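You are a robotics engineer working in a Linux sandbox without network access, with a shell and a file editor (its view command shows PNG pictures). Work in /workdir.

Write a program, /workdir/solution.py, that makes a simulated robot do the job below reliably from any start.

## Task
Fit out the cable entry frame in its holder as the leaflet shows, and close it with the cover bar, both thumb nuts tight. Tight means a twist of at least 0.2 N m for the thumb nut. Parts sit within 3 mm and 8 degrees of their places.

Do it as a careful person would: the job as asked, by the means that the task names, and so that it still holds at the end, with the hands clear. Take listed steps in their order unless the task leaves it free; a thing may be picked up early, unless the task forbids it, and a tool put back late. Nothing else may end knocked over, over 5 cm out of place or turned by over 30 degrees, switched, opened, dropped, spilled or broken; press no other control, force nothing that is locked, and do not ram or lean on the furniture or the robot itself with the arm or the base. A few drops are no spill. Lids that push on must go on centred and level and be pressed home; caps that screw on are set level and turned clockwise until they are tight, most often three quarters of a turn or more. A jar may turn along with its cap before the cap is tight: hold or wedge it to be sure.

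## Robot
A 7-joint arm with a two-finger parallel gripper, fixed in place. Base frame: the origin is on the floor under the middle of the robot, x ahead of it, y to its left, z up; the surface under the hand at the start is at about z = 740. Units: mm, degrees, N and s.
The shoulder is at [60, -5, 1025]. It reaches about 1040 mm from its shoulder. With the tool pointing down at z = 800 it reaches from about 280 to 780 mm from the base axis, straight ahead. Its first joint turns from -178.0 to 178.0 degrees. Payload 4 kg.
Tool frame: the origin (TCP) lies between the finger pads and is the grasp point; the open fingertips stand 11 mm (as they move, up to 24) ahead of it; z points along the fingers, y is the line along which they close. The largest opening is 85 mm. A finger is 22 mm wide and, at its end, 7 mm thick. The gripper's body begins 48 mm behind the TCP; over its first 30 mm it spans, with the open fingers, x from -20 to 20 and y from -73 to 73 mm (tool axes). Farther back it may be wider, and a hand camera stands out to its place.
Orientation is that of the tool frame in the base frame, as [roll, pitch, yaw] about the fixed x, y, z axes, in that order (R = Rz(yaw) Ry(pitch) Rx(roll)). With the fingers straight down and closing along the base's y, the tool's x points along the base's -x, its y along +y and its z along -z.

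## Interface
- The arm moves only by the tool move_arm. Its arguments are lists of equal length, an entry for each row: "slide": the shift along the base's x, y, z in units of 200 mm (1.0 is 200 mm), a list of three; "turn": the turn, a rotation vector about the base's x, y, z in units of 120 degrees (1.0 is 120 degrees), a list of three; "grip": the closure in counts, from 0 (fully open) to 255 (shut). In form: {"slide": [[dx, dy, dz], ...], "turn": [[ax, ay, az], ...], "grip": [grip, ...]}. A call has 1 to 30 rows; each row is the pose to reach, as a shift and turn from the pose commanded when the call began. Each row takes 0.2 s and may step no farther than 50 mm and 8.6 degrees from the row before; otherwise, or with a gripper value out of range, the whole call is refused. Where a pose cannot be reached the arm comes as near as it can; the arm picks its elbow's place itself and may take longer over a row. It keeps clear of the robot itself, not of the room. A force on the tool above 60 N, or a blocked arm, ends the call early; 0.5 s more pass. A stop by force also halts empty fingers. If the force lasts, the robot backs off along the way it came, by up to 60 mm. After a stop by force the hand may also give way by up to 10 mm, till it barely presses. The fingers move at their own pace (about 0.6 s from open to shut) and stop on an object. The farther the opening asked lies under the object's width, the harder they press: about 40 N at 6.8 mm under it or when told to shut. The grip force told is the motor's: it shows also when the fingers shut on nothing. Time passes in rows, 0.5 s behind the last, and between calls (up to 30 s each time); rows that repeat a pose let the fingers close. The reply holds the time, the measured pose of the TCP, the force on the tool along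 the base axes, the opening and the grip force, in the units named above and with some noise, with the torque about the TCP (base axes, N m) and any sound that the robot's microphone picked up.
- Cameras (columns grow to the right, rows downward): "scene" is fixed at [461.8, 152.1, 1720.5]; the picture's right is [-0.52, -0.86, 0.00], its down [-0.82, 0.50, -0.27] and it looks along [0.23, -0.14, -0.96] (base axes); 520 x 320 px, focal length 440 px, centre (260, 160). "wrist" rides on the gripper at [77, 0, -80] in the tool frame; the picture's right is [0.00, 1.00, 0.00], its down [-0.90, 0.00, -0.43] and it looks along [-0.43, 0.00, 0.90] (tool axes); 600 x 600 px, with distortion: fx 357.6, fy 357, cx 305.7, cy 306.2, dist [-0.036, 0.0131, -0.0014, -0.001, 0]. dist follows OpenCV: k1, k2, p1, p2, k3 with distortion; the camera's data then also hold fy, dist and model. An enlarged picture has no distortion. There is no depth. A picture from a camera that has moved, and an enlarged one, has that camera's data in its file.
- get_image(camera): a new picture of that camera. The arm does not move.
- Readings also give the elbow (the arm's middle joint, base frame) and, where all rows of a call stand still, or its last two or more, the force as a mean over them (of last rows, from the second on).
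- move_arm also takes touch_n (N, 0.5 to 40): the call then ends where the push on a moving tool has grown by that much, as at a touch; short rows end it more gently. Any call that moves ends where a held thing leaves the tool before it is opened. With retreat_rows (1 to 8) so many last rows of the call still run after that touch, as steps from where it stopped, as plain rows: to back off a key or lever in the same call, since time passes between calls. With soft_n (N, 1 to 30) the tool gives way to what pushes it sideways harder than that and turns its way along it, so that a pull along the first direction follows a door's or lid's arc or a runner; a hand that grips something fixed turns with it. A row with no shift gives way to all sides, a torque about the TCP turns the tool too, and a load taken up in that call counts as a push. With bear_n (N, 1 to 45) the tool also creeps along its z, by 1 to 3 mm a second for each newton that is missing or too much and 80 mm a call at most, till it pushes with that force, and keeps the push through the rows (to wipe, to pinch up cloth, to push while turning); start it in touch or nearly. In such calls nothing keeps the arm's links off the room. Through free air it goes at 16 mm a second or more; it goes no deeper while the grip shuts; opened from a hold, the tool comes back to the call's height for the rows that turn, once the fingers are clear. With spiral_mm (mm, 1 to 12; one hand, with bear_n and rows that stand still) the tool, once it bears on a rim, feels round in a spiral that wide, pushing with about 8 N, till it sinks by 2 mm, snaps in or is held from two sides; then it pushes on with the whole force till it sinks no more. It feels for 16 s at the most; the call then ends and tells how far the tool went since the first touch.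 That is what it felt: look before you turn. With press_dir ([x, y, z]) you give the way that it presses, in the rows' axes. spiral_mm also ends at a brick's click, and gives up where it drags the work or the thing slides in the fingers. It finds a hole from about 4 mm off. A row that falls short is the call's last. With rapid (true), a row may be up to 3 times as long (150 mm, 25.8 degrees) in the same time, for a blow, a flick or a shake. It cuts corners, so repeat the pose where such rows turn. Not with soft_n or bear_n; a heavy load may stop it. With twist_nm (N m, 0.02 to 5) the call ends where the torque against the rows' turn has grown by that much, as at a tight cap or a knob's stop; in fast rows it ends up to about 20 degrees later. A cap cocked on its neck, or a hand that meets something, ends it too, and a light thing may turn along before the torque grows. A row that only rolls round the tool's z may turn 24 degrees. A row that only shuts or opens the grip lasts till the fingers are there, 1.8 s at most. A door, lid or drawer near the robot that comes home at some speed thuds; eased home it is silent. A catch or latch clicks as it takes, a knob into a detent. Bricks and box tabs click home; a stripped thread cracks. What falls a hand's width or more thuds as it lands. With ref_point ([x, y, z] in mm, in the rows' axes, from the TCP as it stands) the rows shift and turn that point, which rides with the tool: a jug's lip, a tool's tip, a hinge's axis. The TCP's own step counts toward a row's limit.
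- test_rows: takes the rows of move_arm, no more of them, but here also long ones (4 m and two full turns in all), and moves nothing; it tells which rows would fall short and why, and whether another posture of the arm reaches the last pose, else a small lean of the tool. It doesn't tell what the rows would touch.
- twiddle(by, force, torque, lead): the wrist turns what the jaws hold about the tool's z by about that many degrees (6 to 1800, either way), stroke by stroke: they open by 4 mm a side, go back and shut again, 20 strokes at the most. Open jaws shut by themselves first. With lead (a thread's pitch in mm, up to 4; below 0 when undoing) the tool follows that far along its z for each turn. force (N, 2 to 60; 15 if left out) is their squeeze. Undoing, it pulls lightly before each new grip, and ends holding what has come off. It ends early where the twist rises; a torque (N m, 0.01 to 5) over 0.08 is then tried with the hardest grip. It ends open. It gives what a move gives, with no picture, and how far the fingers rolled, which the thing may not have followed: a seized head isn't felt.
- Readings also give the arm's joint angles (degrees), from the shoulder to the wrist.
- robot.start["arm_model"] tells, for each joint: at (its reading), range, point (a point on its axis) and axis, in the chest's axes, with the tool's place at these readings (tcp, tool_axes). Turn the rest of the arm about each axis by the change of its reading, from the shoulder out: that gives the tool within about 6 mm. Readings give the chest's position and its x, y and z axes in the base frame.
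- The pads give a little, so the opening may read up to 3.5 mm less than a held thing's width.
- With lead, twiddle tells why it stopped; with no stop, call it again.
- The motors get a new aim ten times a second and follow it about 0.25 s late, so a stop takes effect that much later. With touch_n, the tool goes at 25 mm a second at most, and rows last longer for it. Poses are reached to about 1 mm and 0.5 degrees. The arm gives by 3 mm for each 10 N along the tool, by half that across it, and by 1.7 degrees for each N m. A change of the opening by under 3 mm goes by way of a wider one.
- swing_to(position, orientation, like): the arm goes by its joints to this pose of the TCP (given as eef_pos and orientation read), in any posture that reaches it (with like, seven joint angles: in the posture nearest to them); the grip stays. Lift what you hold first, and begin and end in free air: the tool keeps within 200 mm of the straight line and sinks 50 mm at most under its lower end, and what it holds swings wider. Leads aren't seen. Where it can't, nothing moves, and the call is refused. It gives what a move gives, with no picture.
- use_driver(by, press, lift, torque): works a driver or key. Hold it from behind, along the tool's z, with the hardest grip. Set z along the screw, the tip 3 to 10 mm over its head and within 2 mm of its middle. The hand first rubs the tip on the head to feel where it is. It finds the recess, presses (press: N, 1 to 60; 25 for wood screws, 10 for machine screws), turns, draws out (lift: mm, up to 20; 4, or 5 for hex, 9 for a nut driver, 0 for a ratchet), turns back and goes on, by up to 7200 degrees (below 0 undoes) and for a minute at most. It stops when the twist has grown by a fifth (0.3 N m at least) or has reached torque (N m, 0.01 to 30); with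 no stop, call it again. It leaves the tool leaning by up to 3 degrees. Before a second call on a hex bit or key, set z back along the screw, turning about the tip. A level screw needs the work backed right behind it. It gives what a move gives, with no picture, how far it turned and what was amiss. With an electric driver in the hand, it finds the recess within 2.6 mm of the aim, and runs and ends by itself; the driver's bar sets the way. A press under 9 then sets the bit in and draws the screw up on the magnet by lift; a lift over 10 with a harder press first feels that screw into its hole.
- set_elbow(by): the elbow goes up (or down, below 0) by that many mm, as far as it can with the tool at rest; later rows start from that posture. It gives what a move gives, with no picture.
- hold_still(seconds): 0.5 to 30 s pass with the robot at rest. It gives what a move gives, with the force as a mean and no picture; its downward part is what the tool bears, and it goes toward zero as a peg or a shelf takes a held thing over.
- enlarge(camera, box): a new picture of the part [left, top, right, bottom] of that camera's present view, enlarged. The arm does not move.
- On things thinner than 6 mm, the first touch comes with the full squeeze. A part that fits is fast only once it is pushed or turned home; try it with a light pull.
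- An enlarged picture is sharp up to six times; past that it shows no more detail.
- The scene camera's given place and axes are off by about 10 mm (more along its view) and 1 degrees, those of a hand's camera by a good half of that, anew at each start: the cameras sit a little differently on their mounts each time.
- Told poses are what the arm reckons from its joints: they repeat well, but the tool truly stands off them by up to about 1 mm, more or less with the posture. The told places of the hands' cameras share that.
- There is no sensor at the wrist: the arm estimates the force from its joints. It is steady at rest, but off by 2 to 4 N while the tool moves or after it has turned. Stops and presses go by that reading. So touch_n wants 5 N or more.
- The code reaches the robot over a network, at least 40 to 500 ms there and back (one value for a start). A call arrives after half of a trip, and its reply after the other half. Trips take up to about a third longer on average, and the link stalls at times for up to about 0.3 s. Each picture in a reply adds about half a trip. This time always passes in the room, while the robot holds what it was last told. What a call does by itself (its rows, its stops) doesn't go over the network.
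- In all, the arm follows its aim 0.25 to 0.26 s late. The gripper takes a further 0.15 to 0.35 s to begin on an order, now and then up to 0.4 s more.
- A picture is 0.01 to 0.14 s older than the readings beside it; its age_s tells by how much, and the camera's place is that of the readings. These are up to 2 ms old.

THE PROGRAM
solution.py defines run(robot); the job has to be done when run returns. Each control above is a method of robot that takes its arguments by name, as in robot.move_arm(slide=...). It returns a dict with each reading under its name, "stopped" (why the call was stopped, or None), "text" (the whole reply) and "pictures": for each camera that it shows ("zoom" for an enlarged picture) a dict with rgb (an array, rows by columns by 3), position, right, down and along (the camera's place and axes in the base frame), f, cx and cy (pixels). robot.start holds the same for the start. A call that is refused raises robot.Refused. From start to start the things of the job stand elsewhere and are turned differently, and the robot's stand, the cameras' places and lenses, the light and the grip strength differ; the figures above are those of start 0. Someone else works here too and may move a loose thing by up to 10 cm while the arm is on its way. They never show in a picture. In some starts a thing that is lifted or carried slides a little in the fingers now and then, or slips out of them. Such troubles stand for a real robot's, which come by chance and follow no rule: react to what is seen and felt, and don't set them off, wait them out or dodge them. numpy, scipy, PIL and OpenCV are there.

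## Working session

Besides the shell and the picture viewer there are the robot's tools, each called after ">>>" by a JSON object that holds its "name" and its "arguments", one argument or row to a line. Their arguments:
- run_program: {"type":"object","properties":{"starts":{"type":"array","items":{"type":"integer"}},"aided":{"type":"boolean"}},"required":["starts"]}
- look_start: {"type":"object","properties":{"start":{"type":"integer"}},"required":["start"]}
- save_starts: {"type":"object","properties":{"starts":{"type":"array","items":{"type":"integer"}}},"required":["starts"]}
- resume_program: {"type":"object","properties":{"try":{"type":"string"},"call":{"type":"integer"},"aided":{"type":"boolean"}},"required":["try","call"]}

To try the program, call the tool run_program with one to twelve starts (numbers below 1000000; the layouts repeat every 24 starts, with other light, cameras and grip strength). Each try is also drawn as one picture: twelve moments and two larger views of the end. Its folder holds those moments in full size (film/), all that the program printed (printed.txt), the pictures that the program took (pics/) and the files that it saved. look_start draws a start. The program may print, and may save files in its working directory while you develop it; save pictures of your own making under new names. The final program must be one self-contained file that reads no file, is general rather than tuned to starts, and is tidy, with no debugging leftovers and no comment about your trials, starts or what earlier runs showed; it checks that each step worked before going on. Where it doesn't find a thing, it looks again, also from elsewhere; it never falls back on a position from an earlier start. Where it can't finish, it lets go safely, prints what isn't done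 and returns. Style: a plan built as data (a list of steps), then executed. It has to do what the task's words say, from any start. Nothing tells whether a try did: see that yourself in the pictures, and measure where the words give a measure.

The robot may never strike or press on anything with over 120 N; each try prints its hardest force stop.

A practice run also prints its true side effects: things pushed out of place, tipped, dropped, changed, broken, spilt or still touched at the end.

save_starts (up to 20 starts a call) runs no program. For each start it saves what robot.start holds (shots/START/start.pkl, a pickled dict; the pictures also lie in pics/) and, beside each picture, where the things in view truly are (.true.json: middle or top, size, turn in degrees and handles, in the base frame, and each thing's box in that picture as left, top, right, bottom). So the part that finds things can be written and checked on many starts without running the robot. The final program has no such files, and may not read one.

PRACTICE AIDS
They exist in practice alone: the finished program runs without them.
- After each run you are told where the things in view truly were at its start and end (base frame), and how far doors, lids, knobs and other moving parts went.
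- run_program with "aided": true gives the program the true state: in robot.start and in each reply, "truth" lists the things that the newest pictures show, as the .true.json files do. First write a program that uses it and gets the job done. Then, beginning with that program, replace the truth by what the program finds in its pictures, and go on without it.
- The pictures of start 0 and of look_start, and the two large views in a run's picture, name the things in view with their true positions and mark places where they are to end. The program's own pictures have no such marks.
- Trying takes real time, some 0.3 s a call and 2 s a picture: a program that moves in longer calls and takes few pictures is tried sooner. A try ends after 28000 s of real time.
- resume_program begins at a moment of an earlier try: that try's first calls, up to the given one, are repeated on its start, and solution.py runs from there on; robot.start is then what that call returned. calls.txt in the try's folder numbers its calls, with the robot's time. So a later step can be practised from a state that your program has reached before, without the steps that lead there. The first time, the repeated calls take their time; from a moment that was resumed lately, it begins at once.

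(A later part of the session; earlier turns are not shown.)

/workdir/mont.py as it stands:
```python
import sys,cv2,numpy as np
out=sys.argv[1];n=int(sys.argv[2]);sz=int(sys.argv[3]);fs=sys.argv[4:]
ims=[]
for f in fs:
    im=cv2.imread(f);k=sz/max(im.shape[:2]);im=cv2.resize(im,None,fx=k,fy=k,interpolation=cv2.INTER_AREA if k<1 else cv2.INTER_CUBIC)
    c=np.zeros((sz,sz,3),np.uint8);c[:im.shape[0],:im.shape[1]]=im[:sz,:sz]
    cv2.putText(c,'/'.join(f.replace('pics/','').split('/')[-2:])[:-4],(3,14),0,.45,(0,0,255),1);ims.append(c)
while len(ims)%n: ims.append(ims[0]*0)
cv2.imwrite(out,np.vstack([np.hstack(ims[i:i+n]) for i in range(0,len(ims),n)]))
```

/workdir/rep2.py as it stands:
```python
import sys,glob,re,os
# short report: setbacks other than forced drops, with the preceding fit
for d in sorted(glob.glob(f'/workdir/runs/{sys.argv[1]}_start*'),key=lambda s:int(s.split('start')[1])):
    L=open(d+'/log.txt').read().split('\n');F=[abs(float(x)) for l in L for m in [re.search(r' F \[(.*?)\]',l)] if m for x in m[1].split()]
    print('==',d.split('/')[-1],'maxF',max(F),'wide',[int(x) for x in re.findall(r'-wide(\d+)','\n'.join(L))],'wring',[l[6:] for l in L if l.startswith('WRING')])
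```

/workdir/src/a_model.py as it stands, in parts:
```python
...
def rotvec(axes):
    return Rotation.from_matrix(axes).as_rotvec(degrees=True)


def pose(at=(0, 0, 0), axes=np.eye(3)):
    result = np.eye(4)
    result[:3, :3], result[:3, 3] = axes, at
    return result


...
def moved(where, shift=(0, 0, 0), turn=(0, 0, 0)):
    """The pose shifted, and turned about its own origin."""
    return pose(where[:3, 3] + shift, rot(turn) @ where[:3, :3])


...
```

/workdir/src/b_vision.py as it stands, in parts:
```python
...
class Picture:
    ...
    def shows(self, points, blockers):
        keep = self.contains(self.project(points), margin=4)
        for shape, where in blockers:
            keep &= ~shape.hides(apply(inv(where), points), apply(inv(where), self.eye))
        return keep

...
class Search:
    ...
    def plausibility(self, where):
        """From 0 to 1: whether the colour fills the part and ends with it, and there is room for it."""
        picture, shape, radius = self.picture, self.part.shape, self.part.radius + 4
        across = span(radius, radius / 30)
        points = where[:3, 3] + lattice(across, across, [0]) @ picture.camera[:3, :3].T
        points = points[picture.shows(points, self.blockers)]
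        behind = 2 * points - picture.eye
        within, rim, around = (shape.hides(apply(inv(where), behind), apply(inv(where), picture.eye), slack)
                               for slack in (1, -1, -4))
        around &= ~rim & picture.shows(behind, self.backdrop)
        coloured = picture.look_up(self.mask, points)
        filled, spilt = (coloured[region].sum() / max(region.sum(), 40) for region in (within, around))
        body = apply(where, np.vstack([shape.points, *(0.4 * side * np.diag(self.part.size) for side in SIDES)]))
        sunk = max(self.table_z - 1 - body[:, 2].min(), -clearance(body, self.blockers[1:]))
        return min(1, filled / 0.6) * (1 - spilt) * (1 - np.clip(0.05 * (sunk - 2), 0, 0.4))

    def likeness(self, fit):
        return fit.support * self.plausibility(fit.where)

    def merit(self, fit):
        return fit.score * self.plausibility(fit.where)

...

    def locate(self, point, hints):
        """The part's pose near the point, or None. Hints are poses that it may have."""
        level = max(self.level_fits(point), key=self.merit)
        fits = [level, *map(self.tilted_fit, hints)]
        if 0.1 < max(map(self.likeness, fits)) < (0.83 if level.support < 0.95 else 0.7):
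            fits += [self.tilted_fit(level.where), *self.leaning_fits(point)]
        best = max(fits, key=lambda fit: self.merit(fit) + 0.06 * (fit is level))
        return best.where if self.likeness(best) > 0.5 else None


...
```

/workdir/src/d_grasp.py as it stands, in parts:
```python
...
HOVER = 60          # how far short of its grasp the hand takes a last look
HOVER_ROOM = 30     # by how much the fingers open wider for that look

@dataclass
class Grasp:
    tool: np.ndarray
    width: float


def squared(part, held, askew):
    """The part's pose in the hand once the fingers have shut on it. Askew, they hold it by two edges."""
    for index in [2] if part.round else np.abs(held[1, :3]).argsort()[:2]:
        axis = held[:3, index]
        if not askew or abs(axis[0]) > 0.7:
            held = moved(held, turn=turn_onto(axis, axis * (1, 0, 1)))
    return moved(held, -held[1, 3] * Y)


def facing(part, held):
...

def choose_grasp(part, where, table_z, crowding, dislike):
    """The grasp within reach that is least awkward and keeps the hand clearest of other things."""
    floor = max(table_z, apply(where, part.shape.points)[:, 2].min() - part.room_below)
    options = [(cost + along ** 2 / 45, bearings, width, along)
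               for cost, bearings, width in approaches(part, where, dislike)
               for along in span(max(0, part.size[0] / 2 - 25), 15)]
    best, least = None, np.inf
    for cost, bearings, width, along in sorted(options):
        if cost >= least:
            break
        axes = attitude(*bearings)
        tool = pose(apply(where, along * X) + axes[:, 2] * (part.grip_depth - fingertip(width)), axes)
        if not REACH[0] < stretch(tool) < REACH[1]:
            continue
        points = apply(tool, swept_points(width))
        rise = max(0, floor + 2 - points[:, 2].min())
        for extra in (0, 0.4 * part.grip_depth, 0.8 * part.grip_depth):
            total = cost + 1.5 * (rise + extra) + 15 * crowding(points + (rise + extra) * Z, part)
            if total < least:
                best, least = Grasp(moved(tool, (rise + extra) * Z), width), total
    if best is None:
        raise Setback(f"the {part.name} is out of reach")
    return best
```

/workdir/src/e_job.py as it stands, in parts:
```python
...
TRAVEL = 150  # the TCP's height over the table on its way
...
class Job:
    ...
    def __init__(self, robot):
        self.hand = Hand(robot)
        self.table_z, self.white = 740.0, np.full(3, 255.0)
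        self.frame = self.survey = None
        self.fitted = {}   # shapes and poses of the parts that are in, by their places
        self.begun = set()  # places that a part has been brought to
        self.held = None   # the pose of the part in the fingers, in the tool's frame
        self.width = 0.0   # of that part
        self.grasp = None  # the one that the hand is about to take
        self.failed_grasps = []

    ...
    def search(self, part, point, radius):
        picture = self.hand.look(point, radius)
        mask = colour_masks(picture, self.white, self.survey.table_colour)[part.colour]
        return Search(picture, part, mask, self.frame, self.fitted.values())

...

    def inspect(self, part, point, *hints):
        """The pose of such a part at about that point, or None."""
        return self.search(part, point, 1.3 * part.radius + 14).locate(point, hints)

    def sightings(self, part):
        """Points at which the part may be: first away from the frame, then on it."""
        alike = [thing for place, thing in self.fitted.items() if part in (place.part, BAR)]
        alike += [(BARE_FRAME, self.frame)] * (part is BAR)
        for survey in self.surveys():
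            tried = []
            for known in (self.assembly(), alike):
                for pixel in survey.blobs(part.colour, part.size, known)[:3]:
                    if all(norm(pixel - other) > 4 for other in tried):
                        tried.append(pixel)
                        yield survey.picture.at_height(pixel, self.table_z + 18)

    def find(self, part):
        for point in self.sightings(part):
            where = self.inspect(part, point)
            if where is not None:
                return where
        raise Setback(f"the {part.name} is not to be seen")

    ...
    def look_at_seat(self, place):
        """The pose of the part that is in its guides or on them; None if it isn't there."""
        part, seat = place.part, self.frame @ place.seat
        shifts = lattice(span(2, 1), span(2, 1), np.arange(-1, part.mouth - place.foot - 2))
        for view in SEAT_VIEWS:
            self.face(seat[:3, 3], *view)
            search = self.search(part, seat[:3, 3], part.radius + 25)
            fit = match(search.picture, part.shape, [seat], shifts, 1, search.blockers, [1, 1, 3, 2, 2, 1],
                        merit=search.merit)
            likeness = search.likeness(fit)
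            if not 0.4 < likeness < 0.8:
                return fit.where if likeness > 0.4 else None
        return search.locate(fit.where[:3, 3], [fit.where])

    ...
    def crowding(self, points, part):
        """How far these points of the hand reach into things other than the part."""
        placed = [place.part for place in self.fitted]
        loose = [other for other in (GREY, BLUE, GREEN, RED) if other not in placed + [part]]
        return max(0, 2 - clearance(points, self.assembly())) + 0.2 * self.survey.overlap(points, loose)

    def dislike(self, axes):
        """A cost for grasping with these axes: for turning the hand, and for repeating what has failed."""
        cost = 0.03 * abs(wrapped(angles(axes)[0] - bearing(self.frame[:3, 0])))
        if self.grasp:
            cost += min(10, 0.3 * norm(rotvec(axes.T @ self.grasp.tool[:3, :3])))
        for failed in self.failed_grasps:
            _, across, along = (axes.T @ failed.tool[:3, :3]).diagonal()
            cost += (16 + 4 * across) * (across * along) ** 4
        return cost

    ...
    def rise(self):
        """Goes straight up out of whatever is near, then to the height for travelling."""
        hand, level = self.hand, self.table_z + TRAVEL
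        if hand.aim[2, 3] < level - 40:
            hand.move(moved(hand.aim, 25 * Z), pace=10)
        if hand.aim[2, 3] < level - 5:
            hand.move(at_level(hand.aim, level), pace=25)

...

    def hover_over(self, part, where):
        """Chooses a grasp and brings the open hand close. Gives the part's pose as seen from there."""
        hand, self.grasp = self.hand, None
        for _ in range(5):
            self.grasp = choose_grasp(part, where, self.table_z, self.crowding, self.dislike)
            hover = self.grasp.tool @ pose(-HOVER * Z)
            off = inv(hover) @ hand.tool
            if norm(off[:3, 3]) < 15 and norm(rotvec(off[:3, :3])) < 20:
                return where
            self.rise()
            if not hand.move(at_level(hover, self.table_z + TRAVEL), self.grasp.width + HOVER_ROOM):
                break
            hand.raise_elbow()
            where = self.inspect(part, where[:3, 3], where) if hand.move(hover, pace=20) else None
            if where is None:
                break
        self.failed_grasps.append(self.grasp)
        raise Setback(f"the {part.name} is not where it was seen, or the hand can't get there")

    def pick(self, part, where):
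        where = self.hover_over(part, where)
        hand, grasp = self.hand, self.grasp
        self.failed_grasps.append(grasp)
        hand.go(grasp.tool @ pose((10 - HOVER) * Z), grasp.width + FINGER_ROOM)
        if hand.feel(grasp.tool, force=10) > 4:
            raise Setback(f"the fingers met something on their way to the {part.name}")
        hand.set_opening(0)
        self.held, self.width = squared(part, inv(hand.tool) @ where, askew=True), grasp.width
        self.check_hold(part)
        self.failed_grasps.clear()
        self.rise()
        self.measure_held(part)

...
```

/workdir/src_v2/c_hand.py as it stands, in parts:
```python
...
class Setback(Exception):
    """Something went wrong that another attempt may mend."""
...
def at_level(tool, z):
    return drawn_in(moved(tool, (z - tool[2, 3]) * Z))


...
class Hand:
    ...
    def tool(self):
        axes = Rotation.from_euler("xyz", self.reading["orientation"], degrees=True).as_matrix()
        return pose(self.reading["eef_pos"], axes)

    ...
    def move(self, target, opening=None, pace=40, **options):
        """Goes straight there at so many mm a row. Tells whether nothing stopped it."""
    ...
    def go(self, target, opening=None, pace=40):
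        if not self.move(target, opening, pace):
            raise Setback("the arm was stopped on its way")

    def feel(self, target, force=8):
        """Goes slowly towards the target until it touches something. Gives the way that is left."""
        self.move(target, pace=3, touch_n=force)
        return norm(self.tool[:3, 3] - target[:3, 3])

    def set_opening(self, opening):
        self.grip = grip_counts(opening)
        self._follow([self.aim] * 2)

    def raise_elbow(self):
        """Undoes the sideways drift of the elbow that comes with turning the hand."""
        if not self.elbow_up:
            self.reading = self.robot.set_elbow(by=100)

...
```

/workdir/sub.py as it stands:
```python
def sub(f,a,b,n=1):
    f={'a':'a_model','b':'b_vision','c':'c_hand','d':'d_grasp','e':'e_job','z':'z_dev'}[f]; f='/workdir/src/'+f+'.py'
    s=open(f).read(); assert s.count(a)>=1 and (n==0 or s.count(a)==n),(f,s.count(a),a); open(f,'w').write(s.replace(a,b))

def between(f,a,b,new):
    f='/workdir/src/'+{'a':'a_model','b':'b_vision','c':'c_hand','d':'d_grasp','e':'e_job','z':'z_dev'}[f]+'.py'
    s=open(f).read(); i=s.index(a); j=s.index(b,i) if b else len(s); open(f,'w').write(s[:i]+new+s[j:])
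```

>>> {"name": "run_program", "arguments": {
  "starts": [49,52,53,54,55,56,57,58],
  "aided": true
}}

```text
start 49: the program ran to its end; ended at 1375 s after 416 calls; force stops 0; side effects: none; picture: runs/024_start49/film.png
truly, at the start (base frame, mm): large grey grommet middle [542.0, 95.0, 761.0], turned -118.0 degrees; large blue grommet middle [554.0, -4.0, 761.0], turned -61.0 degrees; small green grommet middle [698.0, 198.0, 750.0], turned -85.0 degrees; small red grommet middle [592.0, -212.0, 750.0], turned -77.0 degrees; cover bar middle [835.0, 280.0, 761.0], turned -60.0 degrees; thumb nut middle [749.0, -135.0, 755.0], turned -97.0 degrees; thumb nut middle [742.0, -191.0, 755.0], turned -97.0 degrees
truly, at the end (base frame, mm): large grey grommet middle [690.0, 88.0, 785.0], turned -90.0 degrees; large blue grommet middle [690.0, 19.0, 785.0], turned -90.0 degrees; small green grommet middle [690.0, 53.0, 774.0], turned 90.0 degrees; small red grommet middle [690.0, 54.0, 795.0], turned -90.0 degrees; cover bar middle [689.0, 49.0, 811.0], turned 90.0 degrees; thumb nut middle [690.0, -16.0, 824.0], turned -95.0 degrees; thumb nut middle [690.0, 116.0, 824.0], turned -134.0 degrees; entry frame middle [690.0, 50.0, 790.0], turned -90.0 degrees; nut board middle [745.0, -163.0, 748.0], turned -97.0 degrees; leaflet middle [962.0, -47.0, 873.0], turned -106.0 degrees; bar rest middle [835.0, 280.0, 748.0], turned -60.0 degrees
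fit the grey grommet: the large grey grommet is not in the fingers
fit the green grommet: the small green grommet is not in the fingers
fit the green grommet: the small green grommet needs another grasp
fit the cover bar: the cover bar is not where it was seen, or the hand can't get there
fit the cover bar: the cover bar is not in the fingers
fit the cover bar: the cover bar needs another grasp
put on the first thumb nut: the thumb nut is not in the fingers
put on the first thumb nut: the thumb nut needs another grasp
put on the second thumb nut: the thumb nut is not in the fingers
The frame is fitted out and closed, and both thumb nuts are tight.

start 52: the program ran to its end; ended at 964 s after 322 calls; force stops 0; side effects: none; picture: runs/024_start52/film.png
truly, at the start (base frame, mm): large grey grommet middle [644.0, 222.0, 761.0], turned -126.0 degrees; large blue grommet middle [657.0, -139.0, 761.0], turned -104.0 degrees; small green grommet middle [604.0, 308.0, 750.0], turned -58.0 degrees; small red grommet middle [611.0, -130.0, 750.0], turned -63.0 degrees; cover bar middle [769.0, 279.0, 761.0], turned -102.0 degrees; thumb nut middle [761.0, -160.0, 755.0], turned -121.0 degrees; thumb nut middle [733.0, -208.0, 755.0], turned -121.0 degrees
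truly, at the end (base frame, mm): large grey grommet middle [690.0, 89.0, 785.0], turned -90.0 degrees; large blue grommet middle [690.0, 19.0, 785.0], turned -90.0 degrees; small green grommet middle [690.0, 55.0, 774.0], turned -90.0 degrees; small red grommet middle [690.0, 54.0, 795.0], turned -90.0 degrees; cover bar middle [782.0, 273.0, 753.0], turned -43.0 degrees; thumb nut middle [761.0, -160.0, 755.0], turned -121.0 degrees; thumb nut middle [733.0, -208.0, 755.0], turned -121.0 degrees; entry frame middle [690.0, 50.0, 790.0], turned -90.0 degrees
fit the grey grommet: the large grey grommet is not in the fingers
fit the green grommet: the small green grommet is not in the fingers
fit the cover bar: the cover bar is not in the fingers
fit the cover bar: the fingers met something on their way to the cover bar
fit the cover bar: the fingers met something on their way to the cover bar
fit the cover bar: the fingers met something on their way to the cover bar
fit the cover bar: the fingers met something on their way to the cover bar
fit the cover bar: the fingers met something on their way to the cover bar
fit the cover bar: the fingers met something on their way to the cover bar
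fit the cover bar: the fingers met something on their way to the cover bar
fit the cover bar: the fingers met something on their way to the cover bar
fit the cover bar: the fingers met something on their way to the cover bar
fit the cover bar: the fingers met something on their way to the cover bar
fit the cover bar: the fingers met something on their way to the cover bar
Not done: fit the cover bar; put on the first thumb nut; tighten the first thumb nut; put on the second thumb nut; tighten the second thumb nut

start 53: the program ran to its end; ended at 1055 s after 317 calls; force stops 0; side effects: none; picture: runs/024_start53/film.png
truly, at the start (base frame, mm): large grey grommet middle [590.0, 188.0, 761.0], turned -85.0 degrees; large blue grommet middle [563.0, 15.0, 761.0], turned -111.0 degrees; small green grommet middle [659.0, 247.0, 750.0], turned -96.0 degrees; small red grommet middle [556.0, -192.0, 750.0], turned -91.0 degrees; cover bar middle [748.0, 278.0, 761.0], turned -116.0 degrees; thumb nut middle [743.0, -131.0, 755.0], turned -116.0 degrees; thumb nut middle [718.0, -181.0, 755.0], turned -116.0 degrees; entry frame middle [690.0, 50.0, 790.0], turned -90.0 degrees
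truly, at the end (base frame, mm): large grey grommet middle [690.0, 89.0, 785.0], turned -90.0 degrees; large blue grommet middle [690.0, 19.0, 785.0], turned -90.0 degrees; small green grommet middle [690.0, 54.0, 774.0], turned 89.0 degrees; small red grommet middle [690.0, 54.0, 795.0], turned 89.0 degrees; cover bar middle [690.0, 50.0, 811.0], turned -90.0 degrees; thumb nut middle [690.0, -16.0, 824.0], turned -147.0 degrees; thumb nut middle [690.0, 116.0, 824.0], turned -160.0 degrees; entry frame middle [690.0, 50.0, 790.0], turned -90.0 degrees; nut board middle [730.0, -156.0, 748.0], turned -116.0 degrees; leaflet middle [956.0, 76.0, 873.0], turned -83.0 degrees; bar rest middle [748.0, 278.0, 748.0], turned -116.0 degrees
fit the green grommet: the small green grommet is not in the fingers
fit the red grommet: the small red grommet is not in the fingers
fit the blue grommet: the large blue grommet is not in the fingers
put on the first thumb nut: the thumb nut is not in the fingers
The frame is fitted out and closed, and both thumb nuts are tight.

start 54: the program ran to its end; ended at 1282 s after 406 calls; force stops 0; side effects: none; picture: runs/024_start54/film.png
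truly, at the start (base frame, mm): large grey grommet middle [600.0, 184.0, 761.0], turned -98.0 degrees; large blue grommet middle [599.0, -112.0, 761.0], turned -108.0 degrees; small green grommet middle [601.0, 336.0, 750.0], turned -116.0 degrees; small red grommet middle [551.0, -125.0, 750.0], turned -73.0 degrees; cover bar middle [803.0, 180.0, 761.0], turned -121.0 degrees; thumb nut middle [733.0, -158.0, 755.0], turned -80.0 degrees; thumb nut middle [743.0, -213.0, 755.0], turned -80.0 degrees; entry frame middle [690.0, 50.0, 790.0], turned -90.0 degrees
truly, at the end (base frame, mm): large grey grommet middle [690.0, 89.0, 785.0], turned -91.0 degrees; large blue grommet middle [690.0, 19.0, 785.0], turned -90.0 degrees; small green grommet middle [690.0, 54.0, 774.0], turned -90.0 degrees; small red grommet middle [690.0, 54.0, 795.0], turned -90.0 degrees; cover bar middle [690.0, 50.0, 811.0], turned -90.0 degrees; thumb nut middle [690.0, 116.0, 824.0], turned -104.0 degrees; thumb nut middle [690.0, -16.0, 824.0], turned -16.0 degrees; entry frame middle [690.0, 50.0, 790.0], turned -90.0 degrees; nut board middle [738.0, -185.0, 748.0], turned -80.0 degrees; bar rest middle [803.0, 180.0, 748.0], turned -121.0 degrees; leaflet middle [1050.0, -50.0, 873.0], turned -99.0 degrees
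fit the green grommet: the small green grommet is not where it was seen, or the hand can't get there
fit the green grommet: the small green grommet is not in the fingers
fit the red grommet: the small red grommet is not in the fingers
fit the cover bar: the cover bar is not in the fingers
put on the first thumb nut: the thumb nut is not in the fingers
put on the first thumb nut: the thumb nut needs another grasp
put on the second thumb nut: the thumb nut needs another grasp
put on the second thumb nut: the thumb nut needs another grasp
put on the second thumb nut: the thumb nut needs another grasp
The frame is fitted out and closed, and both thumb nuts are tight.

start 55: the program ran to its end; ended at 1377 s after 434 calls; force stops 0; side effects: none; picture: runs/024_start55/film.png
truly, at the start (base frame, mm): large grey grommet middle [535.0, 134.0, 761.0], turned -127.0 degrees; large blue grommet middle [541.0, -90.0, 761.0], turned -101.0 degrees; small green grommet middle [627.0, 343.0, 750.0], turned -97.0 degrees; small red grommet middle [617.0, -145.0, 750.0], turned -121.0 degrees; cover bar middle [730.0, 243.0, 761.0], turned -101.0 degrees; thumb nut middle [753.0, -100.0, 755.0], turned -79.0 degrees; thumb nut middle [763.0, -155.0, 755.0], turned -79.0 degrees; nut board middle [758.0, -127.0, 748.0], turned -79.0 degrees; entry frame middle [690.0, 50.0, 790.0], turned -90.0 degrees
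truly, at the end (base frame, mm): large grey grommet middle [690.0, 88.0, 785.0], turned -90.0 degrees; large blue grommet middle [690.0, 18.0, 785.0], turned -90.0 degrees; small green grommet middle [690.0, 54.0, 774.0], turned 90.0 degrees; small red grommet middle [690.0, 54.0, 795.0], turned -90.0 degrees; cover bar middle [690.0, 50.0, 811.0], turned -91.0 degrees; thumb nut middle [690.0, 116.0, 824.0], turned -137.0 degrees; thumb nut middle [690.0, -16.0, 824.0], turned -101.0 degrees; entry frame middle [690.0, 50.0, 790.0], turned -90.0 degrees; nut board middle [758.0, -127.0, 748.0], turned -79.0 degrees; bar rest middle [730.0, 243.0, 748.0], turned -101.0 degrees; leaflet middle [961.0, 125.0, 873.0], turned -73.0 degrees
fit the grey grommet: the large grey grommet is not in the fingers
fit the grey grommet: the large grey grommet is not where it was seen, or the hand can't get there
fit the green grommet: the small green grommet is not in the fingers
fit the green grommet: the small green grommet is not in the fingers
fit the green grommet: the small green grommet needs another grasp
fit the blue grommet: the large blue grommet is not in the fingers
put on the first thumb nut: the thumb nut is not in the fingers
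The frame is fitted out and closed, and both thumb nuts are tight.

start 56: the program ran to its end; ended at 2119 s after 590 calls; force stops 0; side effects: none; picture: runs/024_start56/film.png
truly, at the start (base frame, mm): large grey grommet middle [574.0, 120.0, 761.0], turned -85.0 degrees; large blue grommet middle [766.0, -30.0, 761.0], turned -114.0 degrees; small green grommet middle [563.0, 284.0, 750.0], turned -124.0 degrees; small red grommet middle [520.0, -74.0, 750.0], turned -106.0 degrees; cover bar middle [750.0, 290.0, 761.0], turned -95.0 degrees; thumb nut middle [709.0, -154.0, 755.0], turned -58.0 degrees; thumb nut middle [738.0, -202.0, 755.0], turned -58.0 degrees
truly, at the end (base frame, mm): large grey grommet middle [690.0, 89.0, 785.0], turned -90.0 degrees; large blue grommet middle [690.0, 19.0, 785.0], turned -91.0 degrees; small green grommet middle [690.0, 54.0, 774.0], turned -91.0 degrees; small red grommet middle [690.0, 54.0, 795.0], turned 90.0 degrees; cover bar middle [690.0, 49.0, 811.0], turned -90.0 degrees; thumb nut middle [690.0, -16.0, 824.0], turned -14.0 degrees; thumb nut middle [690.0, 116.0, 824.0], turned -90.0 degrees; entry frame middle [690.0, 50.0, 790.0], turned -90.0 degrees; nut board middle [724.0, -178.0, 748.0], turned -58.0 degrees; leaflet middle [949.0, -55.0, 873.0], turned -79.0 degrees; bar rest middle [750.0, 290.0, 748.0], turned -95.0 degrees
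fit the grey grommet: the large grey grommet is not in the fingers
fit the green grommet: the small green grommet is not in the fingers
fit the red grommet: the small red grommet is not in the fingers
fit the red grommet: the small red grommet needs another grasp
fit the cover bar: the cover bar is not in the fingers
fit the cover bar: the cover bar is not in the fingers
fit the cover bar: the cover bar is not in the fingers
fit the cover bar: the cover bar is out of reach
fit the cover bar: the cover bar is not in the fingers
fit the cover bar: the cover bar needs another grasp
fit the cover bar: the cover bar needs another grasp
put on the first thumb nut: the thumb nut is not in the fingers
put on the second thumb nut: the thumb nut is not in the fingers
put on the second thumb nut: the thumb nut is not in the fingers
put on the second thumb nut: the thumb nut needs another grasp
put on the second thumb nut: the thumb nut needs another grasp
The frame is fitted out and closed, and both thumb nuts are tight.

start 57: the program ran to its end; ended at 1398 s after 481 calls; force stops 0; side effects: none; picture: runs/024_start57/film.png
truly, at the start (base frame, mm): large grey grommet middle [612.0, 134.0, 761.0], turned -124.0 degrees; large blue grommet middle [587.0, -59.0, 761.0], turned -94.0 degrees; small green grommet middle [623.0, 306.0, 750.0], turned -118.0 degrees; small red grommet middle [583.0, -155.0, 750.0], turned -102.0 degrees; cover bar middle [731.0, 237.0, 761.0], turned -71.0 degrees; thumb nut middle [756.0, -115.0, 755.0], turned -96.0 degrees; thumb nut middle [751.0, -171.0, 755.0], turned -96.0 degrees
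truly, at the end (base frame, mm): large grey grommet middle [691.0, 89.0, 785.0], turned 90.0 degrees; large blue grommet middle [689.0, 19.0, 785.0], turned -90.0 degrees; small green grommet middle [690.0, 54.0, 774.0], turned 90.0 degrees; small red grommet middle [690.0, 54.0, 795.0], turned -90.0 degrees; cover bar middle [690.0, 50.0, 811.0], turned -90.0 degrees; thumb nut middle [690.0, 116.0, 824.0], turned 124.0 degrees; thumb nut middle [690.0, -16.0, 824.0], turned 15.0 degrees; entry frame middle [690.0, 50.0, 790.0], turned -90.0 degrees; nut board middle [754.0, -143.0, 748.0], turned -96.0 degrees; bar rest middle [731.0, 237.0, 748.0], turned -71.0 degrees; leaflet middle [967.0, 84.0, 873.0], turned -106.0 degrees
fit the grey grommet: the large grey grommet is not in the fingers
fit the grey grommet: the large grey grommet needs another grasp
fit the green grommet: the small green grommet is not in the fingers
fit the blue grommet: the large blue grommet is not in the fingers
fit the blue grommet: the large blue grommet needs another grasp
fit the cover bar: the cover bar is not in the fingers
put on the first thumb nut: the thumb nut is not in the fingers
put on the first thumb nut: the thumb nut is not in the fingers
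put on the first thumb nut: the thumb nut needs another grasp
put on the first thumb nut: the thumb nut needs another grasp
put on the second thumb nut: the thumb nut is not in the fingers
put on the second thumb nut: the thumb nut needs another grasp
put on the second thumb nut: the thumb nut needs another grasp
The frame is fitted out and closed, and both thumb nuts are tight.

start 58: the program ran to its end; ended at 1314 s after 377 calls; force stops 0; side effects: none; picture: runs/024_start58/film.png
truly, at the start (base frame, mm): large grey grommet middle [611.0, 95.0, 761.0], turned -76.0 degrees; large blue grommet middle [509.0, -47.0, 761.0], turned -74.0 degrees; small green grommet middle [535.0, 226.0, 750.0], turned -78.0 degrees; small red grommet middle [671.0, -138.0, 750.0], turned -122.0 degrees; cover bar middle [697.0, 243.0, 761.0], turned -91.0 degrees; thumb nut middle [754.0, -155.0, 755.0], turned -60.0 degrees; thumb nut middle [783.0, -203.0, 755.0], turned -60.0 degrees; nut board middle [769.0, -179.0, 748.0], turned -60.0 degrees; entry frame middle [690.0, 50.0, 790.0], turned -90.0 degrees
truly, at the end (base frame, mm): large grey grommet middle [690.0, 88.0, 785.0], turned -90.0 degrees; large blue grommet middle [690.0, 18.0, 785.0], turned -90.0 degrees; small green grommet middle [690.0, 54.0, 774.0], turned -90.0 degrees; small red grommet middle [690.0, 54.0, 795.0], turned -90.0 degrees; cover bar middle [690.0, 50.0, 811.0], turned -90.0 degrees; thumb nut middle [690.0, 116.0, 824.0], turned -80.0 degrees; thumb nut middle [690.0, -16.0, 824.0], turned -96.0 degrees; entry frame middle [690.0, 50.0, 790.0], turned -90.0 degrees; nut board middle [768.0, -179.0, 748.0], turned -60.0 degrees; bar rest middle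 [697.0, 243.0, 748.0], turned -91.0 degrees
fit the grey grommet: the large grey grommet is not in the fingers
fit the grey grommet: the large grey grommet is not in the fingers
fit the grey grommet: the large grey grommet needs another grasp
fit the green grommet: the small green grommet is not in the fingers
fit the cover bar: the cover bar is not in the fingers
put on the first thumb nut: the thumb nut is not in the fingers
put on the second thumb nut: the thumb nut is not in the fingers
The frame is fitted out and closed, and both thumb nuts are tight.
```

```bash
cd /workdir; python3 rep2.py 024; cat > lg.sh <<'EOF'
#!/bin/bash
# lg.sh run 'from step' 'to step' : condensed log
sed -n "/STEP $2/,/STEP ${3:-zzz}/p" /workdir/runs/$1/log.txt | grep "^FIT\|SETB\|DROP\|move 10\|move 8\|stopp" | sed 's/ F \[.*\] Tz [-0-9.]*//; s/ t [0-9.]* / /; s/j3.7 [-0-9]* [-0-9]*//; s/\.[0-9]\([], )]\)/\1/g; s/FIT f[0-9]* //; s/  */ /g' | cut -c1-125
EOF
chmod +x lg.sh; ./lg.sh 024_start52 "fit the cover" | head -24; echo; ./lg.sh 024_start56 "fit the cover" "put on" | head -40; python3 mont.py pics/m1.png 4 350 $(ls runs/024_start52/f*black.jpg | sed -n '5,8p') $(ls runs/024_start56/f*inspect_black.jpg | sed -n '3,10p')
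```

```text
== 024_start49 maxF 8.3 wide [23] wring ['1.00 grip 40', '1.00 grip 40']
== 024_start52 maxF 8.5 wide [17, 122, 134, 133, 111, 120, 124, 139, 135] wring []
== 024_start53 maxF 5.5 wide [] wring ['1.00 grip 32', '1.00 grip 32']
== 024_start54 maxF 6.9 wide [] wring ['1.00 grip 26', '1.00 grip 26']
== 024_start55 maxF 5.1 wide [49, 58, 54, 48, 53, 22, 102] wring ['0.00 grip 22', '1.00 grip 22', '1.00 grip 22']
== 024_start56 maxF 9.8 wide [102, 129, 130, 100, 151, 118, 118, 129, 117, 118, 118, 79, 123, 98, 95] wring ['1.00 grip 41', '1.00 grip 41']
== 024_start57 maxF 8.1 wide [23] wring ['1.00 grip 35', '1.00 grip 36']
== 024_start58 maxF 8.0 wide [102] wring ['1.00 grip 44', '1.00 grip 44']
p48 inspect black sup 0.96 lik 0.83 [769 278 761] yaw -101 tilt 0 [([769, 279, 761], -102, 0)]
p49 inspect-wide122 black sup 0.90 lik 0.70 [769 277 767] yaw -101 tilt 1 [([769, 279, 761], -102, 0)]
 #158 move 10 [767, 274, 782] [-101 11. 4] w 30 
DROP [765, 274, 849]
SETBACK the cover bar is not in the fingers
p51 inspect black sup 0.97 lik 0.90 [782 273 752] yaw -42 tilt 0 [([782, 274, 753], -42, 0)]
p52 inspect black sup 0.95 lik 0.93 [782 272 754] yaw -42 tilt 2 [([782, 274, 753], -42, 0)]
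p53 inspect black sup 0.85 lik 0.83 [782 272 755] yaw -42 tilt 1 [([782, 274, 753], -42, 0)]
 #179 move 10 [779, 271, 776] [-42 -5 8] w 30 
SETBACK the fingers met something on their way to the cover bar
p55 inspect-wide134 black sup 0.99 lik 0.86 [784 275 749] yaw -42 tilt 0 [([782, 274, 753], -42, 0)]
p56 inspect-wide133 black sup 0.94 lik 0.53 [782 272 755] yaw -42 tilt 1 [([782, 274, 753], -42, 0)]
 #190 move 10 [802, 249, 776] [-222 -0. -14] w 30 
SETBACK the fingers met something on their way to the cover bar
p58 inspect black sup 0.99 lik 0.99 [784. 272 751] yaw -42 tilt 1 [([782, 273, 753], -42, 0)]
p59 inspect-wide111 black sup 0.94 lik 0.81 [782 272 755] yaw -42 tilt 1 [([782, 273, 753], -42, 0)]
 #202 move 10 [769, 285, 770] [-222 58 -0] w 29 stopped in row 18: the force on the tool changed by as much as was asked; t
SETBACK the fingers met something on their way to the cover bar
p62 inspect black sup 0.97 lik 0.92 [782 273 752] yaw -42 tilt 0 [([782, 273, 753], -42, 0)]
p63 inspect black sup 0.96 lik 0.94 [782 272 754] yaw -42 tilt 2 [([782, 273, 753], -42, 0)]
p64 inspect black sup 0.85 lik 0.83 [782 272. 755] yaw -42 tilt 1 [([782, 273, 753], -42, 0)]
 #222 move 10 [778, 271, 776] [-42 -5 9] w 30 stopped in row 19: the force on the tool changed by as much as was asked; t
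SETBACK the fingers met something on their way to the cover bar
p66 inspect black sup 0.96 lik 0.90 [782 273 752] yaw -42 tilt 0 [([782, 273, 753], -42, 0)]

p62 inspect black sup 0.97 lik 0.95 [751 290 756] yaw -94 tilt 1 [([750, 290, 761], -95, 0)]
p63 inspect black sup 0.96 lik 0.96 [750 289 763. ] yaw -94 tilt 1 [([750, 290, 761], -95, 0)]
p64 inspect black sup 0.99 lik 0.97 [750. 288 762] yaw -94 tilt 1 [([750, 290, 761], -95, 0)]
 #219 move 10 [749, 286, 778] [-94 7 3] w 30 
p65 held black sup 0.82 lik 0.82 [741 285 872] held [ 0 0 17] [ 0. -7 -0] [([742, 286, 872], -95, 0)]
DROP [693, 65, 889]
SETBACK the cover bar is not in the fingers
p66 height_over black sup 0.37 lik 0.11 [689 50 811] yaw -90 tilt 1 [([784, 41, 751], -117, 52)]
p68 inspect-wide102 black sup 0.96 lik 0.95 [785. 38 749] yaw -116 tilt 53 [([784, 41, 751], -117, 52)]
p69 inspect-wide129 black sup 0.79 lik 0.77 [795 22 788] yaw -106 tilt 117 [([784, 41, 751], -117, 52)]
p70 inspect-wide130 black sup 0.79 lik 0.77 [798 12 803] yaw -103 tilt 116 [([784, 41, 751], -117, 52)]
p71 inspect-wide100 black sup 0.79 lik 0.77 [795 11 808] yaw -105 tilt 113 [([784, 41, 751], -117, 52)]
 #249 move 10 [795, 10, 810] [-117 58 -23] w 20 
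SETBACK the cover bar is not in the fingers
p72 height_over black sup 0.38 lik 0.11 [688 50 813] yaw -90 tilt 1 [([784, 41, 751], -117, 52)]
p74 inspect-NONE-wide151 black sup 0.55 lik 0.45 [738 -17 790] yaw -2 tilt 8 [([784, 41, 751], -117, 52)]
p76 inspect-wide118 black sup 0.69 lik 0.68 [776 46 768] yaw -113 tilt 126 [([784, 41, 751], -117, 52)]
p77 inspect-wide118 black sup 0.79 lik 0.76 [792 24 803] yaw -106 tilt 108 [([784, 41, 751], -117, 52)]
p78 inspect-wide129 black sup 0.79 lik 0.75 [791 16 801] yaw -105 tilt 111 [([784, 41, 751], -117, 52)]
 #275 move 10 [787, 2, 810] [-117 58 -20] w 20 
SETBACK the cover bar is not in the fingers
p79 height_over black sup 0.37 lik 0.11 [689 50 811] yaw -89 tilt 2 [([784, 41, 751], -117, 52)]
p81 inspect-wide117 black sup 0.71 lik 0.70 [755 69 811] yaw -106 tilt 50 [([784, 41, 751], -117, 52)]
SETBACK the cover bar is out of reach
p82 height_over black sup 0.39 lik 0.12 [689 50 811] yaw -89 tilt 2 [([784, 41, 751], -117, 52)]
p84 inspect-wide118 black sup 0.70 lik 0.68 [777 45 766] yaw -113 tilt 126 [([784, 41, 751], -117, 52)]
p85 inspect-wide118 black sup 0.76 lik 0.73 [793 22 805. ] yaw -106 tilt 109 [([784, 41, 751], -117, 52)]
p86 inspect-wide79 black sup 0.73 lik 0.72 [779 9 801] yaw -116 tilt 104 [([784, 41, 751], -117, 52)]
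p87 inspect-wide123 black sup 0.76 lik 0.75 [772 -0 801] yaw -116 tilt 102 [([784, 41, 751], -117, 52)]
 #310 move 10 [770, -9, 814] [ 63. -32 12] w 20 
SETBACK the cover bar is not in the fingers
p88 height_over black sup 0.39 lik 0.12 [689 50 811] yaw -89 tilt 1 [([784, 41, 751], -117, 52)]
p90 inspect-wide98 black sup 0.80 lik 0.79 [773 24 776. ] yaw -117 tilt 5 [([784, 41, 751], -117, 52)]
p91 inspect-wide95 black sup 0.96 lik 0.96 [784 40 750] yaw -117 tilt 126 [([784, 41, 751], -117, 52)]
p92 inspect black sup 0.85 lik 0.85 [784 40 751. ] yaw -117 tilt 126 [([784, 41, 751], -117, 52)]
 #334 move 10 [776, 18, 770] [-117 28. -13. ] w 20 
p93 held black sup 0.92 lik 0.92 [778 41 869] held [10 0. 28] [ 88 -21 20] [([778, 43, 869], -117, 76)]
SETBACK the cover bar needs another grasp
 #341 move 8 [533, -213, 797] [-200 1 -40] w 11 stopped in row 18: the force on the tool changed by as much as was asked; t
p94 height_over black sup 0.34 lik 0.11 [689 50 811] yaw -89 tilt 1 [([545, -195, 750], -178, 90)]
```

View /workdir/pics/m1.png

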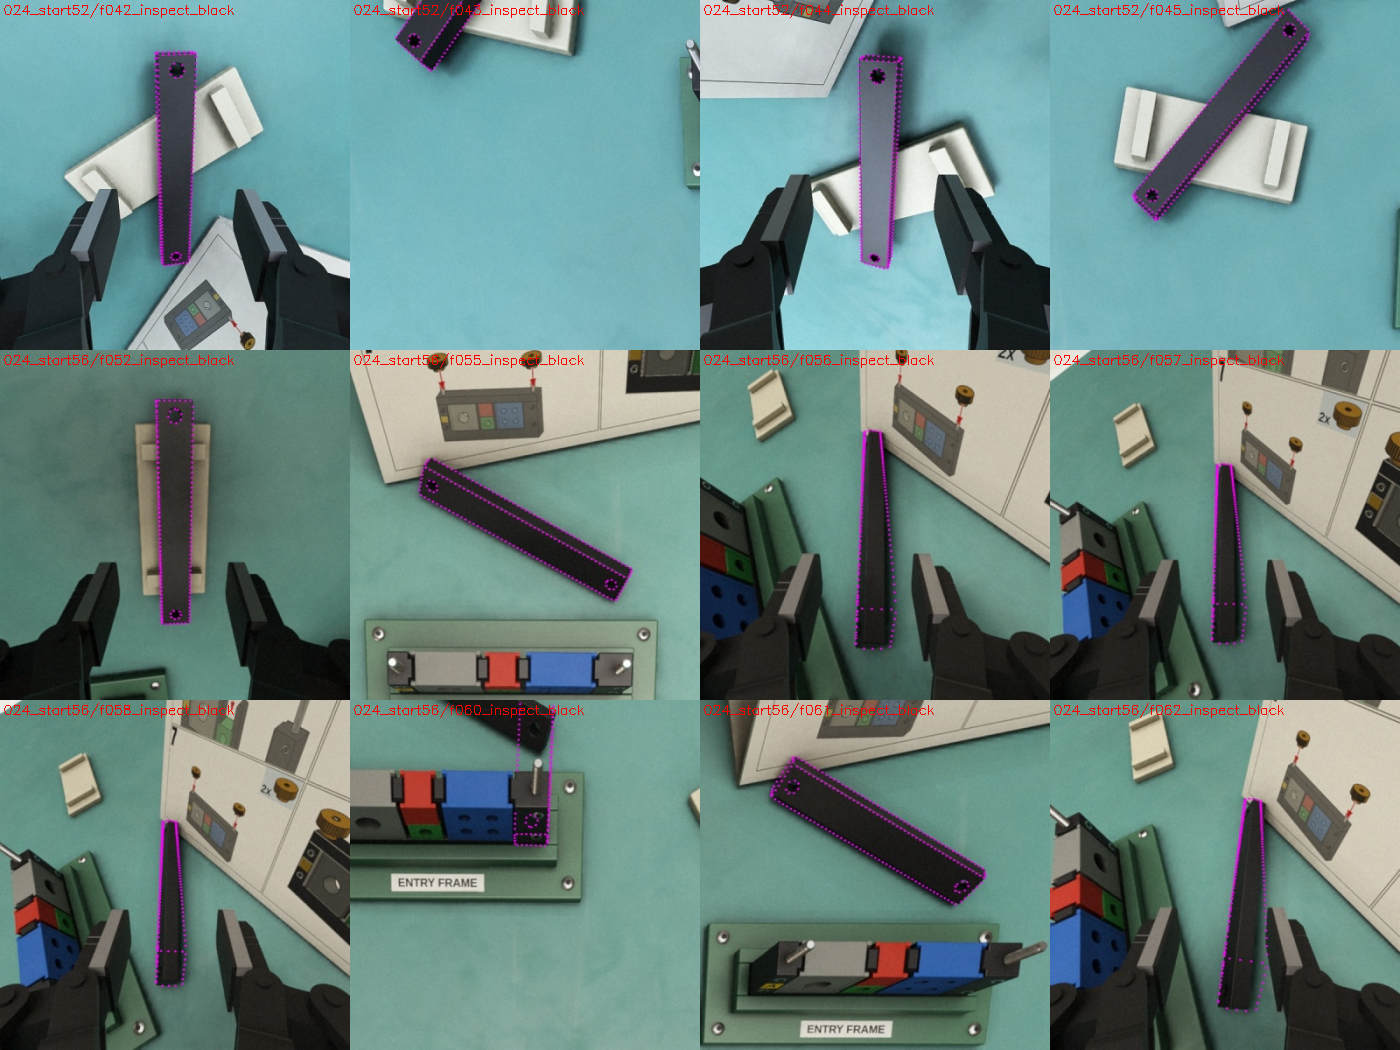

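```bash
cd /workdir && grep "#178 \|#179 \|#190 " runs/024_start52/log.txt | cut -c1-170; python3 - <<'EOF'
from sub import *
sub('b','''        around &= ~rim & picture.shows(behind, self.backdrop)
''','''        around &= ~rim & picture.shows(behind, self.backdrop) & (self.part.colour != "black")  # so are shadows
''')
sub('b','''        best = max(fits, key=lambda fit: self.merit(fit) + 0.06 * (fit is level))
''','''
        def rank(fit):
            jump = sum(norm(fit.where[:3, 3] - hint[:3, 3]) for hint in hints)
            return self.merit(fit) + 0.06 * (fit is level) - np.clip(0.01 * (jump - 12), 0, 0.2)

        best = max(fits, key=rank)
''')
between('e','        if hand.feel(grasp.tool, force=10) > 4:','        hand.set_opening(0)\n        self.held, self.width','''        short = hand.feel(grasp.tool, force=10)
        if short > part.grip_depth + 1:
            raise Setback(f"the fingers met something on their way to the {part.name}")
        if short > 2:
            hand.move(moved(hand.tool, 1.5 * Z))
''')
EOF
export OMP_NUM_THREADS=1 OPENBLAS_NUM_THREADS=1
python3 dev/insp.py 024_start52:48:49:55:56 024_start55:grey & python3 dev/insp.py 024_start56:68:69; wait; ./lg.sh 024_start54 "put on the second" "tighten the second" | grep -v move;  ./lg.sh 024_start49 "fit the cover" "put on" | head -4
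```

```text
  #178 move  t 435.5 [771.1, 268.9, 821.7] [-42.2  -5.5   9.1] F [ 0.5 -1.4 -1.7] Tz 0.17 w 30.4 j3/7 -13 112
  #179 move 10 t 440.0 [779.1, 271.6, 776.3] [-42.3  -5.4   8.9] F [-2.7 -1.6  5.1] Tz 0.06 w 30.7 j3/7 -13 112
  #190 move 10 t 522.9 [802.1, 249.0, 776.8] [-222.2   -0.   -14.4] F [-1.3  2.1  6.7] Tz -0.09 w 30.4 j3/7 10 -52
024_start52 48 black  old 0.83 new 0.96 3s [ 1. -1.  1.] tilt 0 0
024_start52 49 black h old 0.70 new 0.99 4s [ 1. -1.  4.] tilt 2 0
024_start56 68 black  old 0.95 new 0.95 123s [ 1. -3. -1.] tilt 54 52
024_start52 55 black  old 0.86 new 0.99 137s [ 3.  2. -3.] tilt 0 0
024_start56 69 black h old 0.77 new 0.67 135s [-3.  1. -4.] tilt 63 52
2 looked at
024_start52 56 black h old 0.53 new 0.56 130s [ 1. -2.  2.] tilt 2 0
024_start55 8 grey  old 0.96 new 0.95 3s [-0.  1. -0.] tilt 0 0
024_start55 9 grey h old 0.98 new 0.98 4s [0. 0. 1.] tilt 0 0
024_start55 13 grey old 0.47 None 50s [200]
024_start55 14 grey old 0.07 None 2s [192]
024_start55 15 grey  old 0.68 new 0.65 48s [ -5. -69. -33.] tilt 100 11
024_start55 16 grey old 0.47 None 46s [76]
024_start55 19 grey  old 0.96 new 0.95 41s [ 0.  1. -0.] tilt 11 11
024_start55 20 grey h old 0.82 new 0.82 55s [-0.  1.  0.] tilt 11 11
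12 looked at
p87 inspect brass sup 0.99 lik 0.99 [562 59 756] yaw -172 tilt 91 [([690, 116, 824], -104, 0), ([561, 60, 753], 8, 90)]
p88 inspect brass sup 0.99 lik 0.99 [561 59 753] yaw -172 tilt 90 [([690, 116, 824], -104, 0), ([561, 60, 753], 8, 90)]
p89 held brass sup 0.91 lik 0.91 [561 59 878] held [-1 0. 20] [-0. 31 0. ] [([690, 116, 824], -104, 0), ([561, 60, 879], 8, 9
SETBACK the thumb nut needs another grasp
DROP [561, 6, 889]
SETBACK the thumb nut is not in the fingers
p91 inspect brass sup 0.99 lik 0.99 [623 30 756] yaw -8 tilt 179 [([690, 116, 824], -104, 0), ([622, 31, 747], -123, 180)]
p92 inspect brass sup 0.99 lik 0.99 [622 30 748] yaw -0 tilt 179 [([690, 116, 824], -104, 0), ([622, 31, 747], -123, 180)]
p93 held brass sup 0.93 lik 0.93 [622 30 870] held [ 2 -0 21] [ -0. -147 -0. ] [([690, 116, 824], -104, 0), ([622, 31, 870], 
SETBACK the thumb nut needs another grasp
p95 inspect brass sup 0.95 lik 0.95 [560 109 756] yaw -17 tilt 87 [([690, 116, 824], -104, 0), ([559, 111, 753], 163, 90)]
p96 inspect brass sup 1.00 lik 1.00 [559 110 753] yaw -16 tilt 90 [([690, 116, 824], -104, 0), ([559, 111, 753], 163, 90)]
p97 held brass sup 0.97 lik 0.97 [559. 109 874] held [-1. 0 18] [ 0. -57 0. ] [([690, 116, 824], -104, 0), ([559, 111, 874], 
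SETBACK the thumb nut needs another grasp
p99 inspect brass sup 1.00 lik 1.00 [560 209 747] yaw -0 tilt 0 [([690, 116, 824], -104, 0), ([560, 210, 747], 8, 0)]
p100 inspect brass sup 1.00 lik 1.00 [561. 209 747] yaw -180 tilt 0 [([690, 116, 824], -104, 0), ([560, 210, 747], 8, 0)]
p101 held brass sup 0.94 lik 0.94 [561 209 870] held [-0 -0. 19] [-0. -0 0. ] [([690, 116, 824], -104, 0), ([561, 211, 871], 
p102 held brass sup 0.93 lik 0.93 [690 -16 870] held [-0 -0. 19] [-0. -0 0. ] [([690, 116, 824], -104, 0), ([690, -15, 871], 
p103 held brass sup 0.93 lik 0.93 [690 -16 844] held [-0 -0. 19. ] [-0. -0 0. ] [([690, 116, 824], -104, 0), ([691, -15, 845]
p105 held brass sup 0.93 lik 0.93 [690 -17 830] held [-0 0. 18] [ 0. -1. 0.] [([691, 116, 824], -104, 0), ([691, -16, 830], 9
p106 height_over brass sup 0.99 lik 0.98 [690 -15 830] yaw -89 tilt 0 [([690, 116, 824], -104, 0), ([690, -16, 830], 9, 0)]
p50 inspect black sup 0.99 lik 0.79 [835 281. 758] yaw -59 tilt 1 [([835, 280, 761], -60, 0)]
p51 inspect black sup 0.98 lik 0.75 [835 280 761] yaw -60 tilt 1 [([835, 280, 761], -60, 0)]
p52 inspect black sup 0.97 lik 0.82 [835 280 760] yaw -60 tilt 1 [([835, 280, 761], -60, 0)]
p53 inspect black sup 0.98 lik 0.76 [835 280 760] yaw -60 tilt 0 [([835, 280, 761], -60, 0)]
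```

```bash
cd /workdir && python3 - <<'EOF'
from sub import *
sub('b','''    def locate(self, point, hints):
        """The part's pose near the point, or None. Hints are poses that it may have."""''','''    def locate(self, point, hints, least=FAIR):
        """The part's pose near the point, or None if no fit has the least likeness. Hints are likely poses."""''')
sub('b','self.likeness(best) > 0.5 else','self.likeness(best) > least else')
sub('b','''@dataclass
class Fit:''','''SURE, FAIR = 0.8, 0.5  # degrees of likeness between a shape and a picture


@dataclass
class Fit:''')
between('e','    def inspect','    def sightings','''    def inspect(self, part, point, hints=(), least=FAIR):
        """The pose of such a part at about that point, or None."""
        return self.search(part, point, 1.3 * part.radius + 14).locate(point, hints, least)

''')
sub('e','''        for point in self.sightings(part):
            where = self.inspect(part, point)
            if where is not None:
                return where
''','''        for least in (SURE, FAIR):
            for point in self.sightings(part):
                where = self.inspect(part, point, least=least)
                if where is not None:
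                    return where
''')
sub('e','if not 0.4 < likeness < 0.8:','if not 0.4 < likeness < SURE:')
sub('d','''    width: float

''','''    width: float

    @property
    def hover(self):
        return self.tool @ pose(-HOVER * Z)

    def at_hand(self, tool):
        """Whether the tool can go straight on to this grasp."""
        off = inv(self.hover) @ tool
        return norm(off[:3, 3]) < 15 and norm(rotvec(off[:3, :3])) < 20

''')
sub('d','def choose_grasp(part, where, table_z, crowding, dislike):','def choose_grasp(part, where, start, table_z, crowding, dislike):')
between('d','''            total = cost + 1.5''','    if best is None','''            grasp = Grasp(moved(tool, lift * Z), width)
            total = cost + 1.5 * lift + 15 * crowding(points + lift * Z, part) + 8 * (not grasp.at_hand(start))
            if total < least:
                best, least = grasp, total
''')
sub('d','''        rise = max(0, floor + 2 - points[:, 2].min())
        for extra in (0, 0.4 * part.grip_depth, 0.8 * part.grip_depth):''','''        for lift in max(0, floor + 2 - points[:, 2].min()) + np.array([0, 0.4, 0.8]) * part.grip_depth:''')
sub('e','''        if self.grasp:
            cost += min(10, 0.3 * norm(rotvec(axes.T @ self.grasp.tool[:3, :3])))
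''','')
sub('e','''        self.grasp = None  # the one that the hand is about to take
''','')
between('e','    def hover_over','        self.failed_grasps.append(grasp)\n        hand.go(','''    def hover_over(self, part, where):
        """Brings the open hand close. Gives the grasp, and the part's pose as seen from there."""
        hand = self.hand
        for _ in range(6):
            grasp = choose_grasp(part, where, hand.tool, self.table_z, self.crowding, self.dislike)
            if grasp.at_hand(hand.tool):
                return grasp, where
            self.rise()
            if not hand.move(at_level(grasp.hover, self.table_z + TRAVEL), grasp.width + HOVER_ROOM):
                break
            hand.raise_elbow()
            where = self.inspect(part, where[:3, 3], [where]) if hand.move(grasp.hover, pace=20) else None
            if where is None:
                break
        self.failed_grasps.append(grasp)
        raise Setback(f"the {part.name} is not where it was seen, or the hand can't get there")

    def pick(self, part, where):
        hand = self.hand
        grasp, where = self.hover_over(part, where)
''')
EOF
sed -n "/STEP fit the cover/,/SETBACK/p" runs/024_start49/log.txt | grep -B1 FIT | grep move | cut -c1-70
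```

```text
  #167 move  t 433.2 [584.7, 49.3, 1119.9] [-180.1   16.     0.3] F [-
  #171 move  t 444.2 [812.4, 270.1, 832.0] [-59.4  -1.9  19.9] F [ 2. 
  #176 move  t 455.3 [805.2, 283.6, 836.2] [-60.3  -1.8  18.9] F [ 1.9
  #181 move  t 467.0 [809.9, 266.3, 835.0] [-60.3  -0.6  22.5] F [ 1.7
  #186 move  t 478.5 [806.2, 281.9, 835.7] [-60.4  -0.3  19.1] F [ 1. 
  #191 move  t 490.7 [809.9, 265.2, 835.3] [-60.4  -0.   22.7] F [ 0.8
```

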